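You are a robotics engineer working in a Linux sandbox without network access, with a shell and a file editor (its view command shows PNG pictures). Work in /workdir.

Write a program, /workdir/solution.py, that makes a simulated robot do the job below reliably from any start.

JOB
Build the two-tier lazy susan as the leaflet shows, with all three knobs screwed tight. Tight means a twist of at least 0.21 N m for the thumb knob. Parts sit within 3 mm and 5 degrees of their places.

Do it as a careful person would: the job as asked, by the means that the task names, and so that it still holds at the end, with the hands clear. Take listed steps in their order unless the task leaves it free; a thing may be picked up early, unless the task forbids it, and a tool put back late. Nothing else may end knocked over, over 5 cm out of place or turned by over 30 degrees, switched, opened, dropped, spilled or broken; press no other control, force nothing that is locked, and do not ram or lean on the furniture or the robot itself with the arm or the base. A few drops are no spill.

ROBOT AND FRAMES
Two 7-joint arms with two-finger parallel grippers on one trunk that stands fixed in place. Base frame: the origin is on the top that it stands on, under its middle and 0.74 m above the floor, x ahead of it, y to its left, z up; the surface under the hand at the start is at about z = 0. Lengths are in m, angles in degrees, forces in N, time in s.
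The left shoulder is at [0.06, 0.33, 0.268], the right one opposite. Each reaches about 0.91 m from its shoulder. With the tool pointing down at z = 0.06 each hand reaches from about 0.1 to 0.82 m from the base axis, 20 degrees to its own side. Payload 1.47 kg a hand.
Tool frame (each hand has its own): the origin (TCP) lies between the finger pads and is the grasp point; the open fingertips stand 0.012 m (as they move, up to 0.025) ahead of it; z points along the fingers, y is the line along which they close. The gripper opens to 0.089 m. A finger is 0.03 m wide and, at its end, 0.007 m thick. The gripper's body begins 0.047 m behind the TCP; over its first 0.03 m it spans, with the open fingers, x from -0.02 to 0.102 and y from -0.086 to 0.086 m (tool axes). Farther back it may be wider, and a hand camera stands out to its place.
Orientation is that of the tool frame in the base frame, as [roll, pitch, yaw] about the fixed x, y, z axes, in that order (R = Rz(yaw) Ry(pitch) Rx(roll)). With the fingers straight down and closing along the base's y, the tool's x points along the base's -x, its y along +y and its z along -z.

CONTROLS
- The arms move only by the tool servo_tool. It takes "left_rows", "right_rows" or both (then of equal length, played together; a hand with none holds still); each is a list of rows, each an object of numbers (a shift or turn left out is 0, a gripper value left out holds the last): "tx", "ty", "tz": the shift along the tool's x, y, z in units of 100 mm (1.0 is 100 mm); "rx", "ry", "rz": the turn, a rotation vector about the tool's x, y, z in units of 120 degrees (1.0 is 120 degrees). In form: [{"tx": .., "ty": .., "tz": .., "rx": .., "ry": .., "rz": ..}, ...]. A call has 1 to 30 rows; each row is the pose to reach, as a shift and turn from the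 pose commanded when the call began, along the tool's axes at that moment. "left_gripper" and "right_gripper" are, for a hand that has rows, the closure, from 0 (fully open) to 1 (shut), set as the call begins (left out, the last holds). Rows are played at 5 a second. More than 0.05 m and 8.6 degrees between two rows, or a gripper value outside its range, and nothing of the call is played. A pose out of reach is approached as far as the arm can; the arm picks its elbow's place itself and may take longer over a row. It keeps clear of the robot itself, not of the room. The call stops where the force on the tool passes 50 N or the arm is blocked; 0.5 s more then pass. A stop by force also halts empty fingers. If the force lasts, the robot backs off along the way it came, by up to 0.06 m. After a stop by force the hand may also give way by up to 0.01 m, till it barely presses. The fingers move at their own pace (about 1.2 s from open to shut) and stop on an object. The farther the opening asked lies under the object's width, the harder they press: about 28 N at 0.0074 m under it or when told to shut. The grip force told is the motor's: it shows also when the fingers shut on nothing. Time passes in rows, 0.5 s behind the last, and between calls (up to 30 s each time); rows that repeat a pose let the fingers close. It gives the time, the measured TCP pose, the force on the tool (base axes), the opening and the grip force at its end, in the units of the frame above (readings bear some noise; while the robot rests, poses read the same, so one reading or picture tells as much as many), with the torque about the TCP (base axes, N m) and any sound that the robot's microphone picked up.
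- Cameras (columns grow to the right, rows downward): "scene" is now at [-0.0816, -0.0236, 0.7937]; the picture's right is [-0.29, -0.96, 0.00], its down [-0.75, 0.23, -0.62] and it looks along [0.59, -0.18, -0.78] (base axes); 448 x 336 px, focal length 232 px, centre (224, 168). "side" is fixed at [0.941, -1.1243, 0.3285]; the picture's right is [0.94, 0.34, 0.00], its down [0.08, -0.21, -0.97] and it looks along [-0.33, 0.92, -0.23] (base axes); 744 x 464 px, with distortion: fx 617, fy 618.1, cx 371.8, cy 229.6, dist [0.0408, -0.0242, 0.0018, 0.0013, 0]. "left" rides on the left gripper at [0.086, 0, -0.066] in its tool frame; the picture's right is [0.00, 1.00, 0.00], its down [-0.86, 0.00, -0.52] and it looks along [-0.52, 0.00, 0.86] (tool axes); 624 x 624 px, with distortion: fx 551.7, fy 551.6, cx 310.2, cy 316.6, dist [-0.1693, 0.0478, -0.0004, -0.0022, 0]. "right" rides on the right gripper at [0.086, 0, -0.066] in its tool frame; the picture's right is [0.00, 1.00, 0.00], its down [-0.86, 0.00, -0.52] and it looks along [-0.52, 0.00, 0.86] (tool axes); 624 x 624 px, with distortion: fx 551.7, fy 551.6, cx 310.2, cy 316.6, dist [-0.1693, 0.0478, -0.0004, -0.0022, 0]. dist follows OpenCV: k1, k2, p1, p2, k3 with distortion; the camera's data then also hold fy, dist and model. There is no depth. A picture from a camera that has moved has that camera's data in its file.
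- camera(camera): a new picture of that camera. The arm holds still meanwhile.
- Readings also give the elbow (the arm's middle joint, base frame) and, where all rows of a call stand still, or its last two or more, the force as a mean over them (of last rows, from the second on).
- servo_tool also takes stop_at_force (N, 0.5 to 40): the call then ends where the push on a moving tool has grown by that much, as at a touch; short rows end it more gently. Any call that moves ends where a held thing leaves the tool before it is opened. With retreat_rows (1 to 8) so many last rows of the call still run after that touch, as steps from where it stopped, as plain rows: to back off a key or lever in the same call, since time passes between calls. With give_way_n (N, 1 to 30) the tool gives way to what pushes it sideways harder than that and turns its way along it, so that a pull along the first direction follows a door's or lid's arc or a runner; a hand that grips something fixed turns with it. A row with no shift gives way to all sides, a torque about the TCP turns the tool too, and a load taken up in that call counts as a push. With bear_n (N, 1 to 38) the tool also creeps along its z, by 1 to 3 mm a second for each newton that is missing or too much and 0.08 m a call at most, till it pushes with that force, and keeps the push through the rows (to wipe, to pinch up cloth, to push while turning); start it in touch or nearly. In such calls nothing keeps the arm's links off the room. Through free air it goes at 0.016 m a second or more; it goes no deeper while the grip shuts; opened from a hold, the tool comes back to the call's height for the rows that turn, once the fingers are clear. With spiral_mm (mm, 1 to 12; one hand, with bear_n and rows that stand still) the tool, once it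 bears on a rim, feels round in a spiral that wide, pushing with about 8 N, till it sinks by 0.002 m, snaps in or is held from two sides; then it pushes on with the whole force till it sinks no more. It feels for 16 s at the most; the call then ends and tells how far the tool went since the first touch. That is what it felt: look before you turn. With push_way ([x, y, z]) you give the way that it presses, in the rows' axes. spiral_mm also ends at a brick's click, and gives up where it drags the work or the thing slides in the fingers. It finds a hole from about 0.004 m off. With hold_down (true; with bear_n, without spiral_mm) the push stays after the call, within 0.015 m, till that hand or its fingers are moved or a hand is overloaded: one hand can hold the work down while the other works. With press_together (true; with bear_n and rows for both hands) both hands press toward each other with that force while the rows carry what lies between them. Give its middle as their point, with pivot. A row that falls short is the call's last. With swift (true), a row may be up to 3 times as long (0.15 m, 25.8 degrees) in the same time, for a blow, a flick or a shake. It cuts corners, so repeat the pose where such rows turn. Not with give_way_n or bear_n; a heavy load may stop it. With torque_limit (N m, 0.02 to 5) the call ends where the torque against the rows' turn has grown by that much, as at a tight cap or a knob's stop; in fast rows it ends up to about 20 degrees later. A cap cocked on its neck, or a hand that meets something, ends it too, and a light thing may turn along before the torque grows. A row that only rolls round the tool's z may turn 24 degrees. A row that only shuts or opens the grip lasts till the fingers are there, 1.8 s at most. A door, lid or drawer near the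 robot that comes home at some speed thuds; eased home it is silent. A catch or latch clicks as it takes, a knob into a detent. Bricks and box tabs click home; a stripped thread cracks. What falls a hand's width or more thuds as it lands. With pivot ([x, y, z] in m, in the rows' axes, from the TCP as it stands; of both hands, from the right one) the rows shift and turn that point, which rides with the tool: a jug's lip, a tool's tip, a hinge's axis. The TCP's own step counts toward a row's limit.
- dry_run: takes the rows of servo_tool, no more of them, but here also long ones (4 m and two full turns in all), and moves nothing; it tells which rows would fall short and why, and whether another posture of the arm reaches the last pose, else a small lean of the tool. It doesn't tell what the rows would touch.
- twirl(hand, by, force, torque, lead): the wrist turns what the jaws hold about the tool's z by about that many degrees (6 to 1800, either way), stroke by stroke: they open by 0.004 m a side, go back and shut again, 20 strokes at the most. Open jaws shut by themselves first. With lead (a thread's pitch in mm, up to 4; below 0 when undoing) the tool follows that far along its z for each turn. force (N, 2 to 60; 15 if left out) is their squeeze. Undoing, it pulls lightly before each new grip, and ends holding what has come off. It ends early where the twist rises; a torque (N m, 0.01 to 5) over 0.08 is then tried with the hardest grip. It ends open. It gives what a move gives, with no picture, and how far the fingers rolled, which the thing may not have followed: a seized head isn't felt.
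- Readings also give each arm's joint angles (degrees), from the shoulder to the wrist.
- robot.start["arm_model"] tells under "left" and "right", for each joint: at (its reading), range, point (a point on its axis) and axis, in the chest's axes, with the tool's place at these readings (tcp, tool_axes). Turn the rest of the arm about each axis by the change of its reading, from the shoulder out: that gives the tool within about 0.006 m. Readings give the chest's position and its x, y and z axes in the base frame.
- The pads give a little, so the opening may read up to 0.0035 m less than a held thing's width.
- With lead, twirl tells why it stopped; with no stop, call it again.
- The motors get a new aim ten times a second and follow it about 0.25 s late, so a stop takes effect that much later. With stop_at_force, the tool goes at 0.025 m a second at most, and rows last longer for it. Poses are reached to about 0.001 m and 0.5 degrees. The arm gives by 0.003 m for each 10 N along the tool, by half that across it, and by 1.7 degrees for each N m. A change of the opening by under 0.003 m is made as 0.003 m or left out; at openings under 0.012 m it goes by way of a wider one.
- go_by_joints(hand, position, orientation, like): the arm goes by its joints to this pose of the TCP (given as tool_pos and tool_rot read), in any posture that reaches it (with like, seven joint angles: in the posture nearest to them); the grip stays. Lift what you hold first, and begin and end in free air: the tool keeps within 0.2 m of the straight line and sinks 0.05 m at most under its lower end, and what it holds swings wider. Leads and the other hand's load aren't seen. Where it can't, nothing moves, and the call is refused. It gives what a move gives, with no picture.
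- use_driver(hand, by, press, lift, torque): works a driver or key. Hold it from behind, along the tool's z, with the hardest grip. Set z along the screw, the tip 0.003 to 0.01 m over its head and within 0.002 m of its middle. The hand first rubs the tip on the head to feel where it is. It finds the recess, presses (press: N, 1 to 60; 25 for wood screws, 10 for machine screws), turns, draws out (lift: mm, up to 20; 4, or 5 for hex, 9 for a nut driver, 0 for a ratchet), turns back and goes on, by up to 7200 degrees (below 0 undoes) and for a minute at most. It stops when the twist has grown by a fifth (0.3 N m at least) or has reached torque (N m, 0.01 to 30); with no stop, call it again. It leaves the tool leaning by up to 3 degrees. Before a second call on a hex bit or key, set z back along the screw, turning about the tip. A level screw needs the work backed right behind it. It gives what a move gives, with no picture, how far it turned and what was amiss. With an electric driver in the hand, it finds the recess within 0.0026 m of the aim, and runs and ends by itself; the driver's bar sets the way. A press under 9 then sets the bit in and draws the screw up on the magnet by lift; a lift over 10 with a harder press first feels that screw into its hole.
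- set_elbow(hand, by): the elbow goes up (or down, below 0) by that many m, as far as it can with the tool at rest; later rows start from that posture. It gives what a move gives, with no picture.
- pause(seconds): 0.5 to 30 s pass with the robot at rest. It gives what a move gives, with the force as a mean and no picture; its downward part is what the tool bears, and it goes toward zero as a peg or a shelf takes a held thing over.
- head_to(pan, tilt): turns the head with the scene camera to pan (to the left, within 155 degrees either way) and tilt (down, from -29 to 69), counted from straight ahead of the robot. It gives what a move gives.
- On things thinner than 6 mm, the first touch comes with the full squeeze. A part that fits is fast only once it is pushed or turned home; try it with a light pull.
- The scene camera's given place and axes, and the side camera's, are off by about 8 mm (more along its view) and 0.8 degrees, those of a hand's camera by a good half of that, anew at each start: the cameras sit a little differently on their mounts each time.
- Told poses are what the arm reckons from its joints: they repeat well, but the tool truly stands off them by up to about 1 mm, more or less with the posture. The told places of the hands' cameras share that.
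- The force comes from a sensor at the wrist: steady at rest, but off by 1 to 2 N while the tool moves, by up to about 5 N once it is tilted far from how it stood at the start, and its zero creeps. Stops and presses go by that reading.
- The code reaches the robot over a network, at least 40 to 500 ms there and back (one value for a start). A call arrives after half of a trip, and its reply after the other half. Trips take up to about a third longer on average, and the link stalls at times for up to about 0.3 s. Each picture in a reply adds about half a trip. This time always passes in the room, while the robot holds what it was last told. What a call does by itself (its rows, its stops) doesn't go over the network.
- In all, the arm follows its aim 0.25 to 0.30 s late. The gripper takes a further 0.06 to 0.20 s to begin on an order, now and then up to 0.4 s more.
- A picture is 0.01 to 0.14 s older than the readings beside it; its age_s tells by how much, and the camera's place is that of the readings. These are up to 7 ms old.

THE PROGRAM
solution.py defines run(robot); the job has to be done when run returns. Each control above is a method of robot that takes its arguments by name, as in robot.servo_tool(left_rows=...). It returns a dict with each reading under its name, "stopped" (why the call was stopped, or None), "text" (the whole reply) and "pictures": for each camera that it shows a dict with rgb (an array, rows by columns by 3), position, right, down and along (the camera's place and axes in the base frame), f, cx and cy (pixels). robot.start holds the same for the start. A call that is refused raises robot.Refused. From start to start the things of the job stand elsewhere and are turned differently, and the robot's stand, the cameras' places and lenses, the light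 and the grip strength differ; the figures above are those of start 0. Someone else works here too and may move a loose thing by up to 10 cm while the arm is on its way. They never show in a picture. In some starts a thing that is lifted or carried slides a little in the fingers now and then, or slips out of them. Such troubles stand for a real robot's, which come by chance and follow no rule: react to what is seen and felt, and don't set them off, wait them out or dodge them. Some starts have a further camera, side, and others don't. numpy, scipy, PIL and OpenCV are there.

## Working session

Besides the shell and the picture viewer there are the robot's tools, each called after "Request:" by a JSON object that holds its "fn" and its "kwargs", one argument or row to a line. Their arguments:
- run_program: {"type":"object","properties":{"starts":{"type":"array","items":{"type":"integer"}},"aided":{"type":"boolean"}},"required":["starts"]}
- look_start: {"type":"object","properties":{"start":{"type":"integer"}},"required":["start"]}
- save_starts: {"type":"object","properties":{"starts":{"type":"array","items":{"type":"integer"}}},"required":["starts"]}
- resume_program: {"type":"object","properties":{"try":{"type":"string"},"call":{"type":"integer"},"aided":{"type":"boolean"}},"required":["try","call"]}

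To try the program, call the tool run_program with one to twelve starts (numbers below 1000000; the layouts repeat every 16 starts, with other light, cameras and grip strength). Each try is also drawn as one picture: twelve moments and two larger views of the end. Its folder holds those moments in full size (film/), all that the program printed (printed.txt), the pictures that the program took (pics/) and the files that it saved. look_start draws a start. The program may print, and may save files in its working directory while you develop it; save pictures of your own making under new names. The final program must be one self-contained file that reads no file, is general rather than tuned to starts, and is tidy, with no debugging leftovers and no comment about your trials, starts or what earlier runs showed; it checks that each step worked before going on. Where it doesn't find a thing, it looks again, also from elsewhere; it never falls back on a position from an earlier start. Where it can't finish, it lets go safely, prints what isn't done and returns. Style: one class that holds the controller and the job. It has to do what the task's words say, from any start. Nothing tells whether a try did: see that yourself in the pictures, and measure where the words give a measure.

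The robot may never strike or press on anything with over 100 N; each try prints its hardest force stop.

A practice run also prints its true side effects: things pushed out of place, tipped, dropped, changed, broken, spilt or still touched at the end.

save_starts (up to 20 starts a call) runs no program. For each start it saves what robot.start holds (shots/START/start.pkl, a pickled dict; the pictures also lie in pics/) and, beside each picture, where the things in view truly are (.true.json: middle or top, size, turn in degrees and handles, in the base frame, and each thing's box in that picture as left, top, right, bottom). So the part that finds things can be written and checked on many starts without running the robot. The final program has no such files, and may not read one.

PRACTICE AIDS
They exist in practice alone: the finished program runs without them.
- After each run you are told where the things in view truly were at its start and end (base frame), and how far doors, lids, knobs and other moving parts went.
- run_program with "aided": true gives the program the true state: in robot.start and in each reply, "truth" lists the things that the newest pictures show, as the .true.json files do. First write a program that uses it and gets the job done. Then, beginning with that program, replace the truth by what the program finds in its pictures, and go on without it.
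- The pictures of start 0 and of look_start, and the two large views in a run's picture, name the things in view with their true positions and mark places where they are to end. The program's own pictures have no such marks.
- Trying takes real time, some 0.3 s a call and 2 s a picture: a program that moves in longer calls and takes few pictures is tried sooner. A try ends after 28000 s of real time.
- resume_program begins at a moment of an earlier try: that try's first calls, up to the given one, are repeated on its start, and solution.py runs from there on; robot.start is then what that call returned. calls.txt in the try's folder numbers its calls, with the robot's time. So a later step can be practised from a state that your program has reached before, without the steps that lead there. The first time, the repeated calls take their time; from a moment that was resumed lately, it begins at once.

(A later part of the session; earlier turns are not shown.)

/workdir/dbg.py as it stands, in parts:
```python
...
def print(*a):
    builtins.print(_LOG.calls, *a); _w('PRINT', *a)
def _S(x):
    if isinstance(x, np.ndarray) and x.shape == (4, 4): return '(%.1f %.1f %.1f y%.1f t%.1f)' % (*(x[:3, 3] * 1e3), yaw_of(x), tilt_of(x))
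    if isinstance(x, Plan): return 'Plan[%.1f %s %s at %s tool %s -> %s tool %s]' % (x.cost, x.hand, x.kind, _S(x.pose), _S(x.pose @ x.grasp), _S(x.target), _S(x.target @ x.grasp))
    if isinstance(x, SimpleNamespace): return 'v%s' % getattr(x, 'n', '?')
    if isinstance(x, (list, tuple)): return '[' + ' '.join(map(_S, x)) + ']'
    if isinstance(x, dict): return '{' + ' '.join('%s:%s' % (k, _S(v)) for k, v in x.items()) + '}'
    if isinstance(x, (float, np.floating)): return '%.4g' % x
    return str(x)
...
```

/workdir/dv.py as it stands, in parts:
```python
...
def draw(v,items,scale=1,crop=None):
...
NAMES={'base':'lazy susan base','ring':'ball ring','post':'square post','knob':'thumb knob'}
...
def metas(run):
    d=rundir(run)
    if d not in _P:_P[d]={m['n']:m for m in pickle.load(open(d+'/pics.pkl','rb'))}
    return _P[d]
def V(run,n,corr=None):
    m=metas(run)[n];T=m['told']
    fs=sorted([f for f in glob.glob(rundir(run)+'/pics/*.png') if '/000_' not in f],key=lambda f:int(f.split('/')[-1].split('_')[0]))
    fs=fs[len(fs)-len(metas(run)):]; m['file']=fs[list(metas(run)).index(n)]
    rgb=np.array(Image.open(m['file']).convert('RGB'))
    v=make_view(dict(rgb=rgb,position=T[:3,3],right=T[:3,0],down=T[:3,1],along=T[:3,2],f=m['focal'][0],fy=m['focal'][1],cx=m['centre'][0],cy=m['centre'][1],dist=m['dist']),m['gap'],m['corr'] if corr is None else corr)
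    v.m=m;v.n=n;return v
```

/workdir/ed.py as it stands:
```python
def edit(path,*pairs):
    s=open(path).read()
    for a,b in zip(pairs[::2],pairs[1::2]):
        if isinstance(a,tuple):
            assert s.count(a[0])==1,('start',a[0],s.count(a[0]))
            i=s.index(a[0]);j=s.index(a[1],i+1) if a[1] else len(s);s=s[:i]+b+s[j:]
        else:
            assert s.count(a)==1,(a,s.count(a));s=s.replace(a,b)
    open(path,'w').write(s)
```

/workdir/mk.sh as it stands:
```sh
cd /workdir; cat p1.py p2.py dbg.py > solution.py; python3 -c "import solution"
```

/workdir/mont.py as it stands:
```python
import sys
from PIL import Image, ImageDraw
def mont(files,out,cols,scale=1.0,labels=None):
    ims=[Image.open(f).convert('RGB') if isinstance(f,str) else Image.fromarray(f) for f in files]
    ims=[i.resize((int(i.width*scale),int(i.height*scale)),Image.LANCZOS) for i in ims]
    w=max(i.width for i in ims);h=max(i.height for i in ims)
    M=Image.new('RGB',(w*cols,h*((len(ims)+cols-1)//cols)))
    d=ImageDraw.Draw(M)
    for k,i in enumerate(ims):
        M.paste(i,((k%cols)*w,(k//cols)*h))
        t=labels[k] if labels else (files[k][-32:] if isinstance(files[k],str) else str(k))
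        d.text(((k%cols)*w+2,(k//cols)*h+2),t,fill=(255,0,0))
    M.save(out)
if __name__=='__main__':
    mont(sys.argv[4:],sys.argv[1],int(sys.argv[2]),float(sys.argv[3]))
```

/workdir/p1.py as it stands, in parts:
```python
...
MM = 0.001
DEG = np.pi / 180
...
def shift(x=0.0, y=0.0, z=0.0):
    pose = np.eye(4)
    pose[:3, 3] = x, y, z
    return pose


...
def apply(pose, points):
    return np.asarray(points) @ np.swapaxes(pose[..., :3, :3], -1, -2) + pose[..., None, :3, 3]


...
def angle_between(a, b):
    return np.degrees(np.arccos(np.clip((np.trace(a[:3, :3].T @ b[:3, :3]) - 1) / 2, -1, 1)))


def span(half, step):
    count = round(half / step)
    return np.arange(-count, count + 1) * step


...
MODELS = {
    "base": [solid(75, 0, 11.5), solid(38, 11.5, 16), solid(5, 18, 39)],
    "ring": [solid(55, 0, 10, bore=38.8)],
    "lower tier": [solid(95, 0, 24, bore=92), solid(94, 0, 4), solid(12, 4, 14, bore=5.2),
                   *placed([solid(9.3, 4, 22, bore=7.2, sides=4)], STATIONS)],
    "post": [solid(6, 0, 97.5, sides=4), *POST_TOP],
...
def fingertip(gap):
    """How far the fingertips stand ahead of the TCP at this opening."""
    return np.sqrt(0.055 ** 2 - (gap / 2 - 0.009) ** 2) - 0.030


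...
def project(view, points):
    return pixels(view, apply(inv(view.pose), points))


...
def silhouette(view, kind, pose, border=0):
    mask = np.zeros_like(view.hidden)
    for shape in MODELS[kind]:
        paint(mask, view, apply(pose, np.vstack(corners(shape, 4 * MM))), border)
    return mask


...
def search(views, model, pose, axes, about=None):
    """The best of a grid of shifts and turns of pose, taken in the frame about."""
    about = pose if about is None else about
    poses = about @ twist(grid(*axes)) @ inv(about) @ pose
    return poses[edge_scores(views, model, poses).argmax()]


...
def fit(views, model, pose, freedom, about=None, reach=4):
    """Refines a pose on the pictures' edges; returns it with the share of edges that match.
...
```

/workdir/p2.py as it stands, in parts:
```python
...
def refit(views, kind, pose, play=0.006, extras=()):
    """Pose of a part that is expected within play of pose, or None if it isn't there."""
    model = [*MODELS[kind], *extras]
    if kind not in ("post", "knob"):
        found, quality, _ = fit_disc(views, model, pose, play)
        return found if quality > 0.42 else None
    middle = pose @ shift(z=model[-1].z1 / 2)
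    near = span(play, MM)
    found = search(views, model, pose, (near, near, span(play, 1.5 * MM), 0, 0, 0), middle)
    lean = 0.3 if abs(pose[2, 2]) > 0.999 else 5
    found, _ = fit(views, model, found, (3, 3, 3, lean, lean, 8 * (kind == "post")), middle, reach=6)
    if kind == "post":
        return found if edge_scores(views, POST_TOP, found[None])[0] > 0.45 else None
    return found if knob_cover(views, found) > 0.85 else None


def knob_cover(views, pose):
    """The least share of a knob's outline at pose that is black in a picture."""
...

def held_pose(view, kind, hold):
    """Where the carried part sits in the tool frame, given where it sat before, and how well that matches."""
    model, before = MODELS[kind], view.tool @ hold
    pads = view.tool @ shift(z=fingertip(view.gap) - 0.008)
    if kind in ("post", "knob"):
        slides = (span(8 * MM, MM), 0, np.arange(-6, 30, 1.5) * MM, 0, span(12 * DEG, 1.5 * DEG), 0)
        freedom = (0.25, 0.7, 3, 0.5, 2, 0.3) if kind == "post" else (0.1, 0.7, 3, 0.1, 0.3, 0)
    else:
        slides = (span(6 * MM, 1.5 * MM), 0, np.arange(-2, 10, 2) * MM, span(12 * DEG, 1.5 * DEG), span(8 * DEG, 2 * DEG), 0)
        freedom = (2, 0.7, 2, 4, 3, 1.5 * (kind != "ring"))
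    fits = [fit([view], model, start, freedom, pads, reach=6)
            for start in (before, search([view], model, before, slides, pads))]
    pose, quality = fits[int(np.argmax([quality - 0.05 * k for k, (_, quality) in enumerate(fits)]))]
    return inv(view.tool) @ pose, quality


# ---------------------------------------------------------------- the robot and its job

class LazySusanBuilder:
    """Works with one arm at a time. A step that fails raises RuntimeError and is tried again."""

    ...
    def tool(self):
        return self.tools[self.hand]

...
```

View /workdir/v/a.png

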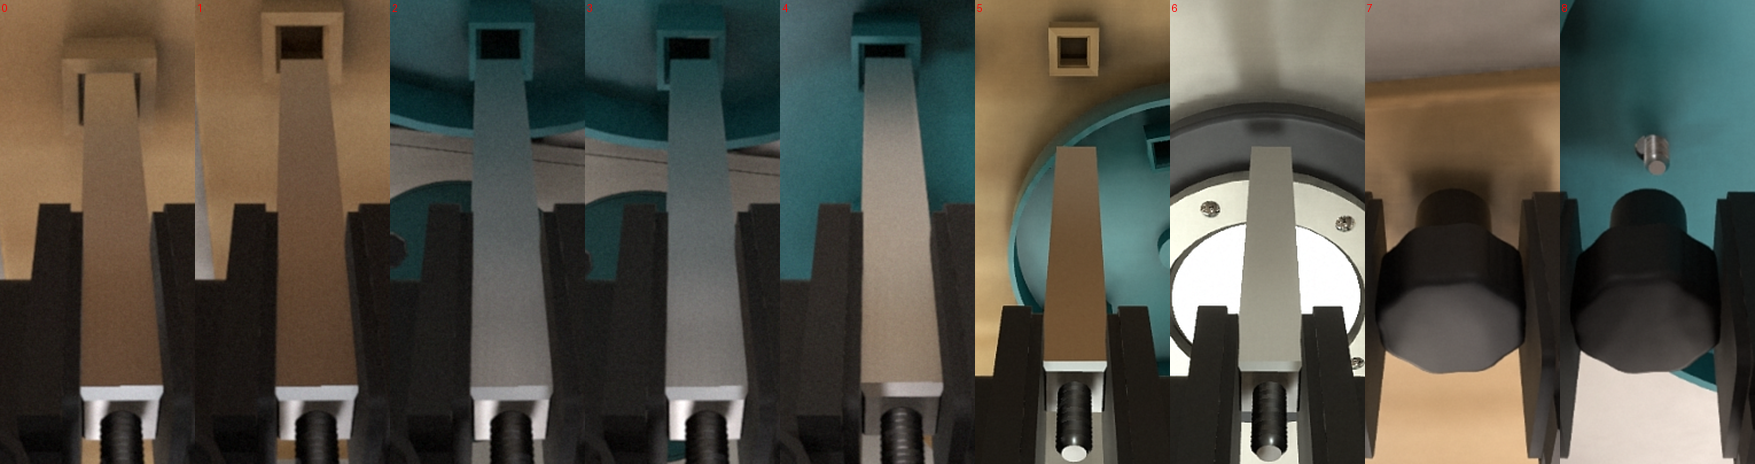

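```bash
cd /workdir && python3 - <<'E'
from ed import edit
edit('p2.py',
('def held_pose','# ---------------------------------------------------------------- the robot and'),'''def held_pose(view, kind, hold):
    """Where the carried part sits in the tool frame, given where it sat before, and how well that matches."""
    model, before = MODELS[kind], view.tool @ hold
    pads = view.tool @ shift(z=fingertip(view.gap) - 0.008)
    if kind == "post":
        slides = (0, 0, np.arange(-6, 30) * MM, 0, span(8 * DEG, 0.5 * DEG), 0)
        freedom = (0.1, 0.7, 3, 0.5, 1, 0.3)
    elif kind == "knob":
        slides = (0, 0, np.arange(-4, 20) * MM, 0, span(12 * DEG, 2 * DEG), 0)
        freedom = (0.1, 0.7, 3, 0.1, 0.3, 0)
    else:
        slides = (span(4 * MM, 2 * MM), 0, np.arange(-2, 10, 1.5) * MM, span(12 * DEG, DEG), span(8 * DEG, 2 * DEG), 0)
        freedom = (1, 0.7, 2, 4, 3, 1.5 * (kind != "ring"))
    kept, slid = (fit([view], model, start, freedom, pads, reach=6)
                  for start in (before, search([view], model, before, slides, pads)))
    pose, quality = slid if slid[1] > kept[1] + 0.04 + 0.015 * angle_between(slid[0], before) else kept
    return inv(view.tool) @ pose, quality


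''',
'found[None])[0] > 0.45','found[None])[0] > 0.3')
E
sh mk.sh; python3 t2.py | tail -5
```

```text
(0.3 0.2 95.9 y-0.2 t179.9) -> (-0.8 0.4 95.6 y-0.2 t179.2) 0.69 (0.3 0.4 93.3 y-0.2 t179.9) 0.79 (0.3 0.3 93.4 y-0.2 t179.9) 0.81 
(-0.6 0.1 96.0 y0.1 t179.9) -> (-1.1 0.4 96.8 y0.1 t179.7) 0.65 (0.1 0.3 94.5 y0.1 t179.4) 0.77 (0.1 0.3 94.5 y0.1 t179.4) 0.78 
(0.5 -0.2 95.6 y-89.8 t179.6) -> (1.0 0.3 95.9 y-89.7 t179.3) 0.65 (1.6 0.4 96.0 y-89.7 t178.9) 0.60 (1.3 0.3 95.9 y-89.7 t179.0) 0.63 
(0.1 0.0 33.6 y0.2 t180.0) -> (0.1 0.2 32.9 y0.2 t180.0) 0.52 (0.1 0.2 33.0 y0.2 t179.9) 0.52 (0.0 0.2 33.0 y0.2 t179.9) 0.55 
(0.2 0.1 33.8 y0.2 t179.8) -> (0.2 0.3 33.3 y0.2 t179.8) 0.55 (-0.4 0.3 33.6 y0.2 t177.9) 0.63 (-0.4 0.3 33.5 y0.2 t177.9) 0.64 
```

Request:
{"fn": "run_program", "kwargs": {
  "starts": [0,1,3,7,10,4],
  "aided": true
}}

```text
start 0: the program ran to its end; ended at 1253 s after 681 calls; force stops 0; side effects: none; picture: runs/012_start0/film.png
truly, at the start (base frame, m): lazy susan base middle [0.538, -0.164, 0.021], turned 109.0 degrees; ball ring middle [0.66, 0.025, 0.014], turned 90.0 degrees; lower tier middle [0.464, -0.532, 0.021], turned -66.0 degrees; square post middle [0.683, -0.347, 0.066], turned 91.0 degrees; square post middle [0.688, -0.412, 0.066], turned 91.0 degrees; square post middle [0.689, -0.477, 0.066], turned 91.0 degrees; upper tier middle [0.484, 0.203, 0.017], turned -91.0 degrees; thumb knob middle [0.66, 0.177, 0.024], turned 6.0 degrees; thumb knob middle [0.717, 0.217, 0.024], turned -18.0 degrees; thumb knob middle [0.488, 0.007, 0.024], turned 93.0 degrees; lazy susan leaflet middle [0.256, -0.152, 0.133], turned 83.0 degrees; upper tier board middle [0.575, 0.11, 0.005], turned 90.0 degrees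; small yellow t-shirt middle [0.352, 0.411, 0.032], its own corners (two of the hem, then the upper outer ends) [[0.431, 0.415, 0.001], [0.359, 0.407, 0.001], [0.303, 0.509, 0.001], [0.407, 0.334, 0.001]], the middle of its top edge [0.268, 0.434, 0.005], 21% lying open; lower tier board middle [0.579, -0.458, 0.011], turned 91.0 degrees
truly, at the end (base frame, m): lazy susan base middle [0.538, -0.164, 0.021], turned 109.0 degrees; ball ring middle [0.538, -0.165, 0.017], turned 74.0 degrees; lower tier middle [0.538, -0.164, 0.034], turned -15.0 degrees; square post middle [0.475, -0.182, 0.083], turned 105.0 degrees; square post middle [0.585, -0.211, 0.083], turned 135.0 degrees; square post middle [0.556, -0.1, 0.083], turned 76.0 degrees; upper tier middle [0.54, -0.164, 0.134], turned -135.0 degrees; thumb knob middle [0.556, -0.101, 0.151], turned -22.0 degrees; thumb knob middle [0.498, -0.442, 0.023], turned -53.0 degrees; thumb knob middle [0.522, -0.238, 0.144], turned -58.0 degrees; lower tier board middle [0.579, -0.458, 0.011], turned 91.0 degrees; small yellow t-shirt middle [0.352, 0.411, 0.032], its own corners (two of the hem, then the upper outer ends) [[0.431, 0.415, 0.001], [0.359, 0.407, 0.001], [0.303, 0.509, 0.001], [0.407, 0.334, 0.001]], the middle of its top edge [0.268, 0.434, 0.005], 21% lying open
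246 Setback: the lower tier isn't where it was
290 Setback: the upper tier isn't where it was
405 Setback: no loose knob was seen
435 Setback: no loose knob was seen
465 Setback: no loose knob was seen
495 Setback: no hand can take hold of the knob
525 Setback: no loose knob was seen
555 Setback: no loose knob was seen
678 Setback: the knob can't be brought to its place
681 Not done: fit each knob; tighten knob 1; tighten knob 2; tighten knob 3

start 1: the program ran to its end; ended at 1473 s after 668 calls; force stops 1, the hardest at 57 N; side effects: none; picture: runs/012_start1/film.png
truly, at the start (base frame, m): lazy susan base middle [0.521, 0.246, 0.021], turned -25.0 degrees; ball ring middle [0.66, 0.425, 0.014], turned 90.0 degrees; lower tier middle [0.546, 0.012, 0.021], turned 169.0 degrees; square post middle [0.677, 0.031, 0.066], turned 89.0 degrees; square post middle [0.681, -0.034, 0.066], turned 89.0 degrees; square post middle [0.68, -0.099, 0.066], turned 89.0 degrees; upper tier middle [0.473, 0.552, 0.017], turned -91.0 degrees; thumb knob middle [0.703, 0.527, 0.024], turned -18.0 degrees; thumb knob middle [0.612, 0.65, 0.024], turned -14.0 degrees; thumb knob middle [0.689, 0.328, 0.015], turned -23.0 degrees; lazy susan leaflet middle [0.264, 0.109, 0.133], turned 100.0 degrees; lower tier board middle [0.571, -0.078, 0.011], turned 89.0 degrees
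truly, at the end (base frame, m): lazy susan base middle [0.521, 0.246, 0.021], turned -25.0 degrees; ball ring middle [0.521, 0.246, 0.017], turned 68.0 degrees; lower tier middle [0.521, 0.246, 0.034], turned 157.0 degrees; square post middle [0.587, 0.254, 0.083], turned 97.0 degrees; square post middle [0.481, 0.299, 0.083], turned 128.0 degrees; square post middle [0.496, 0.185, 0.083], turned 157.0 degrees; upper tier middle [0.521, 0.247, 0.134], turned -83.0 degrees; thumb knob middle [0.481, 0.3, 0.151], turned -55.0 degrees; thumb knob middle [0.496, 0.185, 0.151], turned -84.0 degrees; thumb knob middle [0.587, 0.254, 0.151], turned -1.0 degrees; upper tier board middle [0.575, 0.51, 0.005], turned 90.0 degrees
58 Setback: the base isn't where it was
94 Setback: the ring isn't where it was
348 Setback: a move was cut short: stopped in row 3 (left hand): the force on the tool passed its limit at 57 N (the readings are from after the stop); the commanded pose is now the measured one
427 Setback: the upper tier isn't where it was
479 Setback: the upper tier isn't where it was
545 Setback: the knob isn't where it was
575 Setback: no loose knob was seen
605 Setback: no loose knob was seen
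635 Setback: no loose knob was seen
665 Setback: no loose knob was seen
668 Not done: fit each knob; tighten knob 1; tighten knob 2; tighten knob 3

start 3: the program ran to its end; ended at 1509 s after 797 calls; force stops 0; side effects: none; picture: runs/012_start3/film.png
truly, at the start (base frame, m): lazy susan base middle [0.478, -0.058, 0.021], turned -89.0 degrees; ball ring middle [0.61, 0.175, 0.014], turned 90.0 degrees; lower tier middle [0.501, -0.387, 0.021], turned 156.0 degrees; square post middle [0.664, -0.216, 0.066], turned 86.0 degrees; square post middle [0.664, -0.281, 0.066], turned 86.0 degrees; square post middle [0.66, -0.346, 0.066], turned 86.0 degrees; upper tier middle [0.482, 0.303, 0.017], turned 55.0 degrees; thumb knob middle [0.64, 0.295, 0.024], turned -90.0 degrees; thumb knob middle [0.662, 0.393, 0.024], turned 149.0 degrees; thumb knob middle [0.627, 0.009, 0.015], turned 112.0 degrees; upper tier board middle [0.525, 0.26, 0.005], turned 90.0 degrees; lazy susan leaflet middle [0.22, -0.074, 0.133], turned 93.0 degrees
truly, at the end (base frame, m): lazy susan base middle [0.478, -0.058, 0.021], turned -89.0 degrees; ball ring middle [0.478, -0.059, 0.017], turned 59.0 degrees; lower tier middle [0.478, -0.058, 0.034], turned -178.0 degrees; square post middle [0.42, -0.026, 0.083], turned 149.0 degrees; square post middle [0.534, -0.023, 0.083], turned 120.0 degrees; square post middle [0.48, -0.124, 0.083], turned 89.0 degrees; upper tier middle [0.478, -0.058, 0.134], turned 62.0 degrees; thumb knob middle [0.42, -0.026, 0.145], turned -162.0 degrees; thumb knob middle [0.48, -0.124, 0.145], turned 93.0 degrees; thumb knob middle [0.534, -0.023, 0.145], turned 57.0 degrees; small yellow t-shirt middle [0.302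, 0.561, 0.032], its own corners (two of the hem, then the upper outer ends) [[0.381, 0.565, 0.001], [0.309, 0.557, 0.001], [0.253, 0.659, 0.001], [0.357, 0.484, 0.001]], the middle of its top edge [0.218, 0.584, 0.005], 21% lying open; lower tier board middle [0.551, -0.319, 0.011], turned 86.0 degrees; upper tier board middle [0.525, 0.26, 0.005], turned 90.0 degrees
truly, parts that move: small pizza box left front ear turns from 90 (shut) to 0 (open) degrees: -0 at the start, -0 to -0 on the way, -0 at the end
238 Setback: the upper tier didn't go into its place
389 Setback: no loose knob was seen
457 Setback: no loose knob was seen
492 Setback: the knob isn't where it was
552 Setback: a knob isn't on its stud
582 Setback: a knob isn't on its stud
797 The lazy susan is built.

start 7: the program ran to its end; ended at 1561 s after 917 calls; force stops 0; side effects: none; picture: runs/012_start7/film.png
truly, at the start (base frame, m): lazy susan base middle [0.415, -0.045, 0.021], turned 101.0 degrees; ball ring middle [0.566, 0.172, 0.014], turned 89.0 degrees; lower tier middle [0.382, -0.356, 0.021], turned -93.0 degrees; square post middle [0.584, -0.203, 0.066], turned 91.0 degrees; square post middle [0.59, -0.268, 0.066], turned 91.0 degrees; square post middle [0.591, -0.333, 0.066], turned 91.0 degrees; upper tier middle [0.441, 0.303, 0.017], turned 54.0 degrees; thumb knob middle [0.599, 0.292, 0.024], turned -91.0 degrees; thumb knob middle [0.667, 0.363, 0.015], turned -107.0 degrees; thumb knob middle [0.537, 0.071, 0.015], turned -145.0 degrees; lazy susan leaflet middle [0.182, -0.003, 0.133], turned 96.0 degrees; lower tier board middle [0.481, -0.315, 0.011], turned 91.0 degrees; upper tier board middle [0.483, 0.259, 0.005], turned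 89.0 degrees
truly, at the end (base frame, m): lazy susan base middle [0.415, -0.045, 0.021], turned 101.0 degrees; ball ring middle [0.415, -0.045, 0.017], turned 60.0 degrees; lower tier middle [0.415, -0.045, 0.034], turned -71.0 degrees; square post middle [0.365, -0.002, 0.083], turned 139.0 degrees; square post middle [0.478, -0.024, 0.083], turned 110.0 degrees; square post middle [0.403, -0.11, 0.083], turned 79.0 degrees; upper tier middle [0.416, -0.047, 0.134], turned 49.0 degrees; thumb knob middle [0.365, -0.002, 0.151], turned -147.0 degrees; thumb knob middle [0.479, -0.025, 0.151], turned 148.0 degrees; thumb knob middle [0.403, -0.11, 0.151], turned -170.0 degrees; lower tier board middle [0.481, -0.315, 0.011], turned 91.0 degrees; small yellow t-shirt middle [0.252, 0.561, 0.032], its own corners (two of the hem, then the upper outer ends) [[0.331, 0.565, 0.001], [0.259, 0.557, 0.001], [0.203, 0.659, 0.001], [0.307, 0.484, 0.001]], the middle of its top edge [0.168, 0.584, 0.005], 21% lying open; upper tier board middle [0.482, 0.258, 0.005], turned 89.0 degrees
376 Setback: the knob can't be brought to its place
415 Setback: the knob isn't where it was
454 Setback: the knob isn't where it was
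493 Setback: the knob isn't where it was
536 Setback: the knob can't be made out in the fingers
606 Setback: the upper tier isn't where it was
669 Setback: no loose knob was seen
704 Setback: a knob isn't on its stud
734 Setback: a knob isn't on its stud
764 Setback: a knob isn't on its stud
794 Setback: a knob isn't on its stud
824 Setback: a knob isn't on its stud
854 Setback: a knob isn't on its stud
884 Setback: a knob isn't on its stud
914 Setback: a knob isn't on its stud
917 Not done: tighten knob 1; tighten knob 2; tighten knob 3

start 10: the program ran to its end; ended at 1057 s after 559 calls; force stops 0; side effects: lazy post3 on the floor; picture: runs/012_start10/film.png
truly, at the start (base frame, m): lazy susan base middle [0.497, -0.088, 0.021], turned 178.0 degrees; ball ring middle [0.61, 0.075, 0.014], turned 90.0 degrees; lower tier middle [0.42, -0.476, 0.021], turned 75.0 degrees; square post middle [0.649, -0.323, 0.066], turned 86.0 degrees; square post middle [0.65, -0.388, 0.066], turned 86.0 degrees; square post middle [0.646, -0.453, 0.066], turned 86.0 degrees; upper tier middle [0.415, 0.207, 0.017], turned -2.0 degrees; thumb knob middle [0.64, 0.195, 0.024], turned -90.0 degrees; thumb knob middle [0.635, 0.26, 0.024], turned -90.0 degrees; thumb knob middle [0.613, -0.077, 0.015], turned -38.0 degrees; upper tier board middle [0.525, 0.16, 0.005], turned 90.0 degrees; lazy susan leaflet middle [0.254, -0.132, 0.133], turned 91.0 degrees
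truly, at the end (base frame, m): lazy susan base middle [0.497, -0.088, 0.021], turned 178.0 degrees; ball ring middle [0.498, -0.089, 0.017], turned 75.0 degrees; lower tier middle [0.497, -0.088, 0.034], turned -166.0 degrees; square post middle [0.545, -0.044, 0.083], turned 134.0 degrees; square post middle [0.434, -0.072, 0.083], turned 164.0 degrees; square post middle [0.977, -0.399, -0.734], turned -82.0 degrees; upper tier middle [0.497, -0.09, 0.119], turned -41.0 degrees; thumb knob middle [0.64, 0.195, 0.024], turned -90.0 degrees; thumb knob middle [0.635, 0.26, 0.024], turned -90.0 degrees; thumb knob middle [0.602, -0.241, 0.015], turned -8.0 degrees; lower tier board middle [0.537, -0.425, 0.011], turned 86.0 degrees; small yellow t-shirt middle [0.302, 0.461, 0.032], its own corners (two of the hem, then the upper outer ends) [[0.381, 0.465, 0.001], [0.309, 0.457, 0.001], [0.253, 0.559, 0.001], [0.357, 0.384, 0.001]], the middle of its top edge [0.218, 0.484, 0.005], 21% lying open
199 Setback: the post didn't go into its place
291 Setback: no loose post was seen
346 Setback: the lower tier isn't where it was
376 Setback: the lower tier isn't where it was
406 Setback: the lower tier isn't where it was
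436 Setback: the lower tier isn't where it was
466 Setback: the lower tier isn't where it was
496 Setback: the lower tier isn't where it was
526 Setback: the lower tier isn't where it was
556 Setback: the lower tier isn't where it was
559 Not done: fit each upper tier; fit each knob; tighten knob 1; tighten knob 2; tighten knob 3

start 4: the program ran to its end; ended at 1091 s after 545 calls; force stops 0; side effects: none; picture: runs/012_start4/film.png
truly, at the start (base frame, m): lazy susan base middle [0.552, -0.053, 0.021], turned -68.0 degrees; ball ring middle [0.624, 0.19, 0.014], turned 94.0 degrees; lower tier middle [0.517, -0.391, 0.021], turned -169.0 degrees; square post middle [0.624, -0.22, 0.066], turned 97.0 degrees; square post middle [0.636, -0.284, 0.066], turned 97.0 degrees; square post middle [0.643, -0.349, 0.066], turned 97.0 degrees; upper tier middle [0.487, 0.309, 0.017], turned 59.0 degrees; thumb knob middle [0.645, 0.312, 0.024], turned -86.0 degrees; thumb knob middle [0.636, 0.376, 0.024], turned -86.0 degrees; thumb knob middle [0.621, 0.083, 0.015], turned 171.0 degrees; upper tier board middle [0.533, 0.269, 0.005], turned 94.0 degrees; lazy susan leaflet middle [0.225, -0.054, 0.133], turned 94.0 degrees; lower tier board middle [0.532, -0.341, 0.011], turned 97.0 degrees
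truly, at the end (base frame, m): lazy susan base middle [0.552, -0.053, 0.021], turned -68.0 degrees; ball ring middle [0.552, -0.053, 0.017], turned 79.0 degrees; lower tier middle [0.552, -0.054, 0.034], turned -75.0 degrees; square post middle [0.535, -0.117, 0.083], turned -106.0 degrees; square post middle [0.635, -0.276, 0.066], turned 97.0 degrees; square post middle [0.607, -0.272, 0.015], turned -145.0 degrees; upper tier middle [0.487, 0.309, 0.017], turned 59.0 degrees; thumb knob middle [0.645, 0.312, 0.024], turned -86.0 degrees; thumb knob middle [0.636, 0.376, 0.024], turned -86.0 degrees; thumb knob middle [0.61, 0.094, 0.012], turned -173.0 degrees; small yellow t-shirt middle [0.302, 0.561, 0.032], its own corners (two of the hem, then the upper outer ends) [[0.381, 0.565, 0.001], [0.309, 0.557, 0.001], [0.253, 0.659, 0.001], [0.357, 0.484, 0.001]], the middle of its top edge [0.218, 0.584, 0.005], 21% lying open; lower tier board middle [0.532, -0.341, 0.011], turned 97.0 degrees; upper tier board middle [0.533, 0.269, 0.005], turned 94.0 degrees
71 Setback: a move was cut short: stopped in row 8 (left hand): the held thing left the tool; the commanded pose is now the measured one
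197 Setback: a move was cut short: stopped in row 9 (right hand): the held thing left the tool; the commanded pose is now the measured one
254 Setback: no loose post was seen
311 Setback: no loose post was seen
341 Setback: no loose post was seen
398 Setback: no loose post was seen
428 Setback: no loose post was seen
485 Setback: no loose post was seen
542 Setback: no loose post was seen
545 Not done: fit each post; fit each upper tier; fit each knob; tighten knob 1; tighten knob 2; tighten knob 3
```

```bash
cd /workdir
cat > lg.sh <<'E'
#!/bin/sh
# lg.sh run from to [pattern]
awk -v a=$2 -v b=$3 '$1>=a && $1<=b' /workdir/runs/$1/log.txt | grep -v "release:\|inspect:" | grep -E "${4:-.}" | sed 's/^ *//;s/  */ /g' | cut -d' ' -f1,3- | cut -c1-${W:-200}
E
chmod +x lg.sh; for s in 0 1 3 7 10 4; do echo == $s; grep held_pose runs/012_start$s/log.txt | python3 -c "
import sys,re
for l in sys.stdin:
    g=re.findall(r'\(([-\d.]+) ([-\d.]+) ([-\d.]+) y([-\d.]+) t([-\d.]+)\)',l);a,b,w=[list(map(float,x)) for x in g]
    t=re.search(r'T<(\S+) (\S+) (\S+) y\S+ t(\S+)>',l);t=list(map(float,t.groups())) if t else [0]*4
    if abs(a[2]-b[2])>2.5 or abs(a[4]-b[4])>2.5 or (abs(w[2]-t[2])>4 and w[4]<20): print(re.sub(' +',' ',l[l.index('held_pose')+10:].strip()))
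" | head -9; done
```

```text
== 0
v233 upper tier (-0.0 -93.4 29.9 y44.8 t179.8) => [(-0.2 -92.9 32.5 y44.9 t178.5) 0.7532] world (485.6 201.3 35.9 y-0.4 t1.7)T<485.0 202.0 31.0 y-91.0 t2>
v394 knob (-0.2 0.0 33.7 y-14.8 t179.9) => [(-0.7 -0.1 40.4 y-14.9 t178.1) 0.3574] world (473.0 -179.9 150.4 y-29.9 t1.9)T<475.0 -182.0 152.0 y-54.0 t0>
== 1
v137 ring (0.2 -47.0 29.5 y15.1 t179.8) => [(-2.5 -46.6 30.9 y15.1 t176.4) 0.4484] world (625.7 501.2 35.1 y0.0 t3.6)T<629.0 500.0 37.0 y90.0 t0>
v153 ring (-2.0 -45.8 29.8 y15.0 t176.6) => [(-1.8 -45.5 29.4 y15.0 t176.6) 0.4777] world (520.4 245.8 23.1 y-30.4 t0.6)T<522.0 244.0 19.0 y60.0 t4>
v292 upper tier (-1.1 -92.9 32.0 y-0.8 t178.9) => [(-1.0 -92.8 32.4 y-0.8 t178.9) 0.8345] world (519.7 245.2 154.5 y-16.1 t0.1)T<521.0 244.0 150.0 y-107.0 t1>
v294 upper tier (-1.0 -92.8 32.4 y-0.8 t178.9) => [(-0.9 -92.7 32.4 y-0.8 t178.8) 0.8409] world (520.6 246.2 145.6 y-16.0 t0.2)T<522.0 245.0 141.0 y-107.0 t1>
== 3
v70 ring (0.1 -46.9 28.8 y-15.0 t179.9) => [(-0.2 -46.8 29.1 y-15.0 t177.0) 0.4522] world (610.3 175.1 35.1 y0.0 t3.2)T<611.0 172.0 37.0 y89.0 t0>
v203 upper tier (0.4 93.5 29.7 y90.2 t179.8) => [(1.4 93.3 29.3 y89.7 t178.8) 0.7389] world (480.2 304.1 37.9 y26.3 t1.0)T<481.0 303.0 32.0 y55.0 t1>
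v205 upper tier (1.4 93.3 29.3 y89.7 t178.8) => [(-2.0 91.1 46.1 y90.2 t174.2) 0.5598] world (474.5 -56.4 140.0 y-75.6 t7.0)T<477.0 -57.0 135.0 y-48.0 t5>
v282 upper tier (0.5 -93.7 29.4 y-59.9 t179.6) => [(1.3 -93.1 33.0 y-59.0 t179.0) 0.7671] world (482.9 303.3 34.9 y22.2 t1.0)T<482.0 302.0 31.0 y52.0 t2>
v311 knob (-0.0 -0.2 32.6 y0.0 t179.8) => [(-1.1 0.1 36.5 y0.0 t175.8) 0.4626] world (419.8 -28.1 142.1 y-42.4 t4.2)T<421.0 -30.0 143.0 y-141.0 t2>
== 7
v70 ring (-0.4 47.0 29.0 y-14.9 t179.7) => [(-1.1 46.6 29.2 y-14.9 t176.9) 0.5112] world (566.0 171.9 35.9 y-0.0 t3.2)T<568.0 174.0 37.0 y90.0 t0>
v215 upper tier (0.9 -93.4 30.9 y0.1 t179.8) => [(-1.1 -92.6 33.8 y-1.0 t178.1) 0.8413] world (438.5 301.0 34.4 y24.7 t2.1)T<441.0 301.0 27.0 y54.0 t2>
v217 upper tier (-1.1 -92.6 33.8 y-1.0 t178.1) => [(-1.1 -92.5 34.3 y-1.1 t177.9) 0.8185] world (413.6 -45.3 155.9 y29.9 t0.2)T<415.0 -45.0 151.0 y59.0 t1>
v219 upper tier (-1.1 -92.5 34.3 y-1.1 t177.9) => [(-1.1 -92.5 34.4 y-1.2 t177.7) 0.818] world (413.5 -45.8 146.4 y30.0 t0.1)T<415.0 -45.0 142.0 y59.0 t1>
== 10
v164 post (-0.2 -0.4 96.0 y-89.9 t179.7) => [(5.2 -1.1 95.2 y-89.9 t175.9) 0.6014] world (650.4 -450.9 38.7 y87.2 t4.0)T<645.0 -451.0 37.0 y87.0 t1>
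v276 post (-0.1 -0.3 95.2 y-90.0 t179.8) => [(-3.3 -1.0 114.9 y-90.0 t177.6) 0.5098] world (509.8 -151.7 35.4 y106.0 t2.3)T<513.0 -152.0 31.0 y106.0 t1>
v280 post (-2.8 -1.2 114.9 y-90.0 t177.9) => [(0.2 -0.9 115.2 y-90.0 t179.6) 0.7982] world (432.6 -67.1 50.4 y165.1 t2.0)T<433.0 -70.0 46.0 y165.0 t3>
v282 post (0.2 -0.9 115.2 y-90.0 t179.6) => [(0.3 -0.8 115.1 y-90.0 t179.6) 0.8117] world (432.1 -70.1 50.1 y164.7 t0.2)T<433.0 -71.0 46.0 y165.0 t0>
v333 upper tier (-0.0 -93.5 29.5 y14.9 t179.8) => [(0.5 -93.4 28.4 y15.3 t179.4) 0.8707] world (416.0 205.6 38.6 y-32.9 t0.9)T<415.0 206.0 33.0 y-2.0 t1>
v335 upper tier (0.5 -93.4 28.4 y15.3 t179.4) => [(0.6 -93.3 28.4 y15.4 t179.4) 0.8768] world (498.1 -88.7 155.6 y-75.8 t0.2)T<497.0 -88.0 148.0 y-45.0 t2>
v337 upper tier (0.6 -93.3 28.4 y15.4 t179.4) => [(0.6 -93.2 28.3 y15.4 t179.3) 0.8754] world (498.0 -89.3 146.0 y-76.3 t0.2)T<497.0 -89.0 138.0 y-46.0 t2>
== 4
v113 ring (-0.2 -46.9 29.5 y29.8 t179.9) => [(-0.2 -46.0 29.9 y29.8 t179.8) 0.4976] world (609.2 81.5 31.8 y0.1 t3.9)T<610.0 79.0 27.0 y79.0 t4>
```

```bash
cd /workdir && W=170 ./lg.sh 012_start10 164 199 "lower_load|v166|v168|v196" | head -7; W=150 ./lg.sh 012_start0 237 290 "lower_load|refit .* (upper|lower)"; echo; W=150 ./lg.sh 012_start1 348 480 "refit .*upper tier.*None|PRINT|seat_load"; W=260 ./lg.sh 012_start1 330 348 "pick|held|lower_load"; grep -E "^ *34[678] " runs/012_start1/moves.txt | cut -c1-150
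python3 -c "
from dv import *
ims=[];L=[]
def add(r,n,its=None):
    R=f'012_start{r}';n=max(k for k in metas(R) if k<=n);v=V(R,n);m=v.m
    its=[(m['load']['kind'],v.tool@m['load']['hold'])] if m['load'] else []
    ims.append(draw(v,its));L.append(f'{r}:{n}')
for r,n in ((10,168),(0,246),(0,392),(0,394),(0,403),(1,348),(1,427),(3,205)): add(r,n)
mont(ims,'v/a.png',4,.66,L)
"
```

```text
166 held_pose v166 post (5.2 -1.1 95.2 y-89.9 t175.9) => [(4.9 -1.3 95.2 y-89.9 t176.1) 0.5746] world (543.4 -40.8 61.6 y135.5 t0.1)T<543.0 -43.0 60.0 y135.0 t4> 
166 sight_seat v166 => (-0.1 -1.4 0.0 y0.2 t0.0) 
168 held_pose v168 post (4.9 -1.3 95.2 y-89.9 t176.1) => [(5.0 -1.5 95.2 y-89.9 t176.0) 0.5445] world (542.6 -41.5 51.1 y136.0 t0.0)T<543.0 -43.0 50.0 y136.0 t4> 
168 sight_seat v168 => (-0.0 -0.2 0.0 y0.0 t0.0) 
170 lower_load (542.9 -41.0 27.4 y135.8 t0.0) 0.022 => 0.01697 
174 lower_load (543.0 -41.0 27.4 y135.8 t0.0) 0.022 => 0.01696 
178 lower_load (544.0 -39.9 27.4 y135.8 t0.0) 0.022 => 0.01693 
239 lower_load (538.6 -165.0 126.6 y-43.8 t0.0) 0.018 => -0.00252 
246 refit [v244 v246] upper tier (538.6 -165.0 126.6 y-43.8 t0.0) 0.009 [[0.0029 0 -0.0001011 0.0134 0 0.0665 -9.239e-05 0.001993] [0.0029 0 -0.000102
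246 refit [v244 v246] lower tier (538.6 -165.0 22.6 y-43.8 t0.0) 0.009 [[0.006 0 0.003899 0.1014 4 0.0665 -9.239e-05 0.001993] [0.006 0 0.1014 0.1039 
276 refit [v274 v276] upper tier (538.6 -165.0 126.6 y-43.8 t0.0) 0.009 [[0.0029 0 -0.0001011 0.0134 0 0.0665 -9.239e-05 0.001993] [0.0029 0 -0.000102

348 PRINT Setback: a move was cut short: stopped in row 3 (left hand): the force on the tool passed its limit at 57 N (the readings are from after the
398 seat_load: (580.2 216.9 137.0 y-12.1 t0.0)
423 seat_load: (466.4 210.9 137.0 y-26.7 t0.0)
427 PRINT Setback: the upper tier isn't where it was
477 seat_load: (486.1 190.3 136.8 y-31.1 t0.0)
479 PRINT Setback: the upper tier isn't where it was
340 held_pose v340 knob (0.3 -0.1 34.1 y-0.2 t179.8) => [(0.3 0.1 34.5 y-0.2 t179.8) 0.4536] world (688.6 327.6 28.5 y0.0 t0.1)T<689.0 327.0 28.0 y-23.0 t0> 
342 held_pose v342 knob (0.3 0.1 34.5 y-0.2 t179.8) => [(-0.3 0.2 34.3 y-0.2 t178.1) 0.5952] world (474.6 199.0 156.7 y-15.7 t1.9)T<476.0 198.0 156.0 y-39.0 t0> 
344 held_pose v344 knob (-0.3 0.2 34.3 y-0.2 t178.1) => [(-0.3 0.2 34.3 y-0.2 t178.1) 0.5739] world (477.6 200.6 155.1 y-16.6 t0.7)T<478.0 200.0 153.0 y-40.0 t2> 
346 held_pose v346 knob (-0.3 0.2 34.3 y-0.2 t178.1) => [(-0.3 0.2 34.3 y-0.2 t178.1) 0.5986] world (476.6 201.2 153.7 y-16.6 t0.7)T<477.0 201.0 152.0 y-40.0 t2> 
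 347  830.4 servo l n4  pos [0.4738, 0.2003, 0.1873] rot [-179.7, -2.2, -17.1] F [-2.5, 0.8, 46.8] M [0.81, 0.45, 0.08] gap 0.0276 gf 27.6 j [135, 12,
 348  831.7 servo l n4  pos [0.4756, 0.2007, 0.1904] rot [-179.5, -2.2, -17.0] F [0.8, 1.0, 7.5] M [0.11, 0.06, 0.02] gap 0.0276 gf 28.6 j [134, 12, -
```

View /workdir/v/a.png

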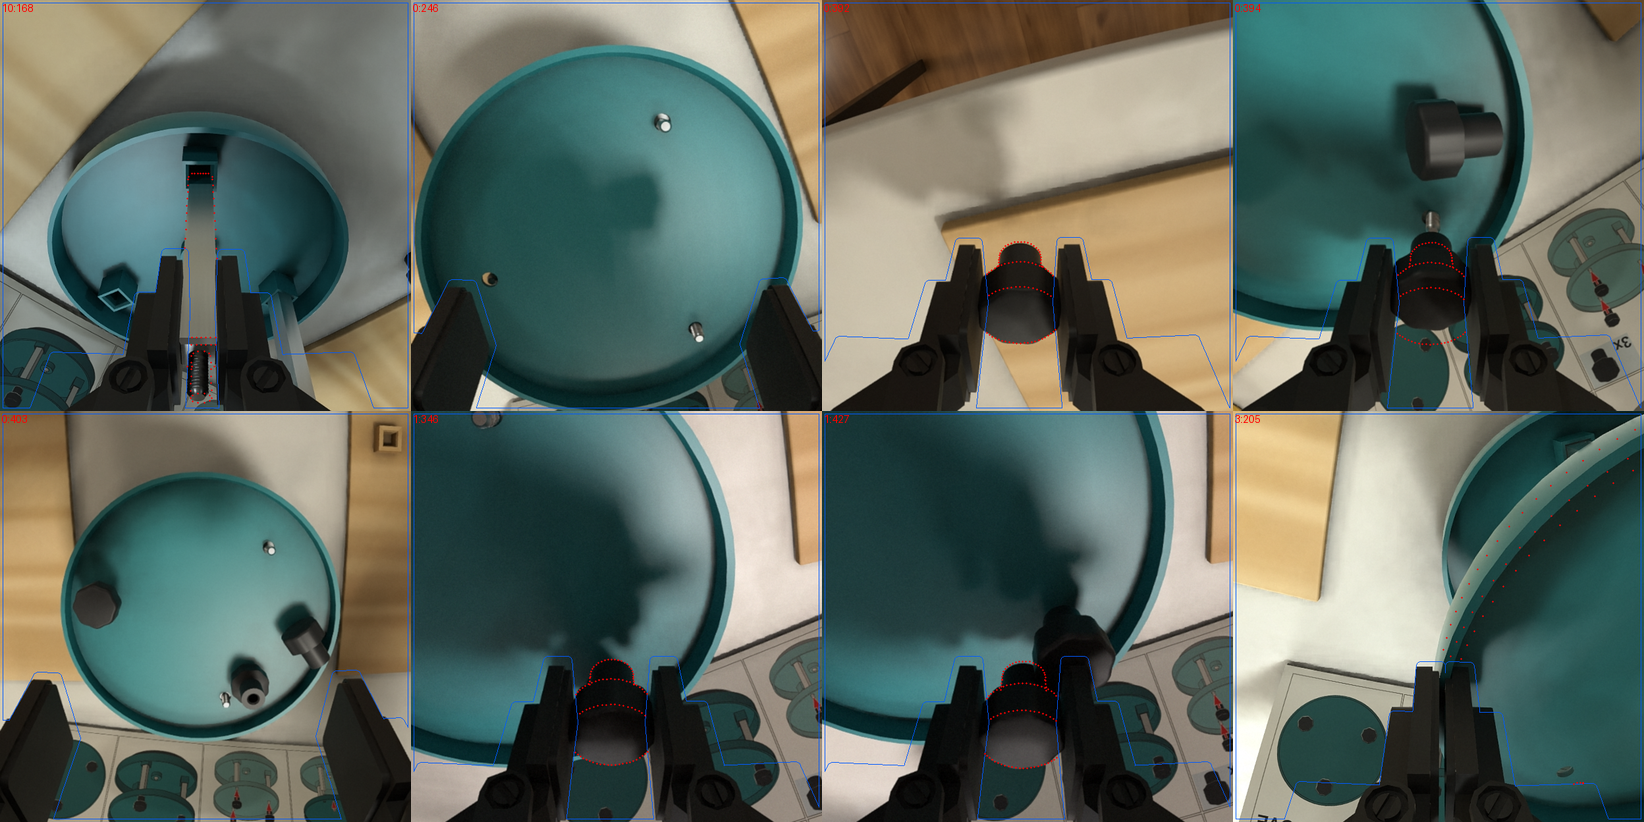

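```bash
cd /workdir && python3 - <<'E'
from ed import edit
edit('dbg.py',"    if isinstance(x, SimpleNamespace): return","    if isinstance(x, Solid): return ''\n    if isinstance(x, SimpleNamespace): return")
E
cat >> dv.py <<'E'
def tline(R,a,b,names):
    last=None
    for n,m in metas(R).items():
        if a<=n<=b and m['truth']:
            s=' '.join('%s(%.0f %.0f %.0f y%.0f t%s)'%(t['name'].split()[-1][0],*(np.array(t['centre'][:2])*1e3),t['foot_top_z'][0]*1e3,t['yaw'],t['tilt']) for t in m['truth'] if t['name'] in [NAMES.get(k,k) for k in names])
            if s and s!=last: print(n,s,end=' | ');last=s
    print()
E
python3 -c "
from dv import *
tline('012_start1',296,480,['upper tier'])
tline('012_start0',237,400,['upper tier'])
"; W=150 ./lg.sh 012_start0 340 403 "lower_load|held"; grep -E "^ *(34[1-5]) " runs/012_start1/moves.txt | cut -c1-150; W=120 ./lg.sh 012_start1 296 346 "inspect|sight|lower_load"
```

```text
301 t(522 245 126 y-107 t0) | 326 t(522 245 126 y-105 t0) | 342 t(516 243 126 y-118 t0) | 344 t(517 243 121 y-118 t3) | 346 t(515 242 118 y-118 t5) | 355 t(522 247 126 y-117 t0) | 409 t(522 247 126 y-116 t0) | 425 t(520 243 126 y-104 t0) | 427 t(520 242 122 y-101 t3) | 434 t(521 246 126 y-90 t0) | 479 t(514 232 118 y-90 t5) | 
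237 t(538 -165 143 y-134 t1) | 244 t(539 -166 114 y-135 t8) | 347 t(539 -164 126 y-134 t0) | 
340 held_pose v340 knob (-1.2 -0.2 34.5 y74.9 t177.9) => [(-1.1 -0.2 34.5 y74.9 t177.9) 0.5954] world (476.6 -182.9 149.4 y-57.7 t0.3)T<476.0 -183.0 1
342 lower_load (476.7 -183.0 140.4 y-57.5 t0.0) 0.008 => -0.0005804 
367 held_pose v367 knob (0.4 -0.1 33.8 y-14.7 t179.9) => [(0.4 0.0 33.1 y-14.7 t179.8) 0.5323] world (658.5 176.9 37.8 y-0.0 t0.1)T<659.0 177.0 37.0 y
369 held_pose v369 knob (0.4 0.0 33.1 y-14.7 t179.8) => [(0.4 0.0 33.2 y-14.7 t179.8) 0.5347] world (553.9 -100.6 157.0 y-29.0 t0.3)T<555.0 -101.0 156
371 held_pose v371 knob (0.4 0.0 33.2 y-14.7 t179.8) => [(0.4 0.0 33.2 y-14.7 t179.7) 0.5597] world (554.1 -100.6 145.7 y-29.1 t0.3)T<555.0 -101.0 145
373 lower_load (554.4 -100.7 137.3 y-28.8 t0.0) 0.008 => -0.000843 
392 held_pose v392 knob (-0.1 -0.1 34.2 y-14.8 t179.8) => [(-0.2 0.0 33.7 y-14.8 t179.9) 0.52] world (716.3 216.5 37.5 y0.0 t0.1)T<717.0 217.0 37.0 y-
394 held_pose v394 knob (-0.2 0.0 33.7 y-14.8 t179.9) => [(-0.7 -0.1 40.4 y-14.9 t178.1) 0.3574] world (473.0 -179.9 150.4 y-29.9 t1.9)T<475.0 -182.0 
396 held_pose v396 knob (-0.7 -0.1 40.4 y-14.9 t178.1) => [(-0.7 0.1 40.3 y-14.9 t178.1) 0.3682] world (475.8 -182.0 146.8 y-29.7 t0.2)T<478.0 -183.0 
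398 lower_load (475.2 -181.1 137.3 y-30.2 t0.0) 0.008 => 0.001181 
 341  823.0 servo l n19  pos [0.4749, 0.1984, 0.1908] rot [-179.8, 0.0, -15.9] F [1.4, 1.1, 0.8] M [0.0, -0.03, 0.0] gap 0.0276 gf 28.2 j [135, 9, -11
 343  825.5 servo l n4  pos [0.4764, 0.2001, 0.1894] rot [-179.5, -2.1, -16.9] F [0.1, 0.8, 17.8] M [0.33, 0.16, 0.02] gap 0.0276 gf 27.5 j [135, 11, 
 345  828.0 servo l n4  pos [0.4758, 0.2009, 0.1884] rot [-179.5, -1.8, -16.9] F [-0.9, 1.3, 33.6] M [0.6, 0.34, 0.03] gap 0.0276 gf 27.3 j [135, 11, 
296 lower_load (520.5 246.0 126.6 y-16.1 t0.0) 0.018 => -0.0002583 
303 inspect => None axis (521.1 244.9 0.8 y-16.9 t0.0) built [(-0.0 -0.0 126.0 y-0.0 t0.1)] 
317 sight_seat v317 => (-1.2 2.6 0.0 y-0.3 t0.0) 
319 sight_seat v319 => (-0.2 0.2 0.0 y-0.0 t0.0) 
321 lower_load (472.7 200.0 136.8 y-47.2 t0.0) 0.008 => 0.0005831 
328 inspect => None axis (521.6 245.8 0.6 y-15.8 t0.0) built [] 
342 sight_seat v342 => (-3.0 8.0 0.0 y-0.8 t0.0) 
344 sight_seat v344 => (-0.5 -0.6 0.0 y0.1 t0.0) 
346 sight_seat v346 => (-2.3 3.8 0.0 y-0.4 t0.0) 
```

```bash
cd /workdir
cat > t3.py <<'E'
from dv import *
out=[]
for s in (0,1,3,7,10,4):
    R=f'012_start{s}'
    for n,m in list(metas(R).items())[22:]:
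        if m['load'] or ('scan' in m['by'] and n%5): continue
        ks=[t for t in m['truth'] if t['name']=='thumb knob' and t['tilt']<3]
        if not ks: continue
        v=V(R,n)
        for t in ks:
            p=shift(*t['centre'][:2],t['foot_top_z'][0]);sil=silhouette(v,'knob',p)
            if sil.sum()<300 or (sil&v.hidden).any(): continue
            c=project(v,apply(p,[[0,0,.02]]))[0];w=int(np.sqrt(sil.sum())*2.2)
            out.append((knob_cover([v],p),s,n,cv2.resize(cv2.getRectSubPix(v.rgb,(w,w),tuple(map(float,c))),(110,110))))
ims=[];L=[]
for s in (0,1,3,7,10,4):
    o=sorted([x for x in out if x[1]==s],key=lambda x:x[0])
    for i in (np.linspace(0,1,12)**2*(len(o)-1)).astype(int): ims.append(o[i][3]);L.append('%.2f %d:%d'%o[i][:3])
mont(ims,'v/a.png',12,1,L)
E
python3 t3.py
```

```text
(no output)
```

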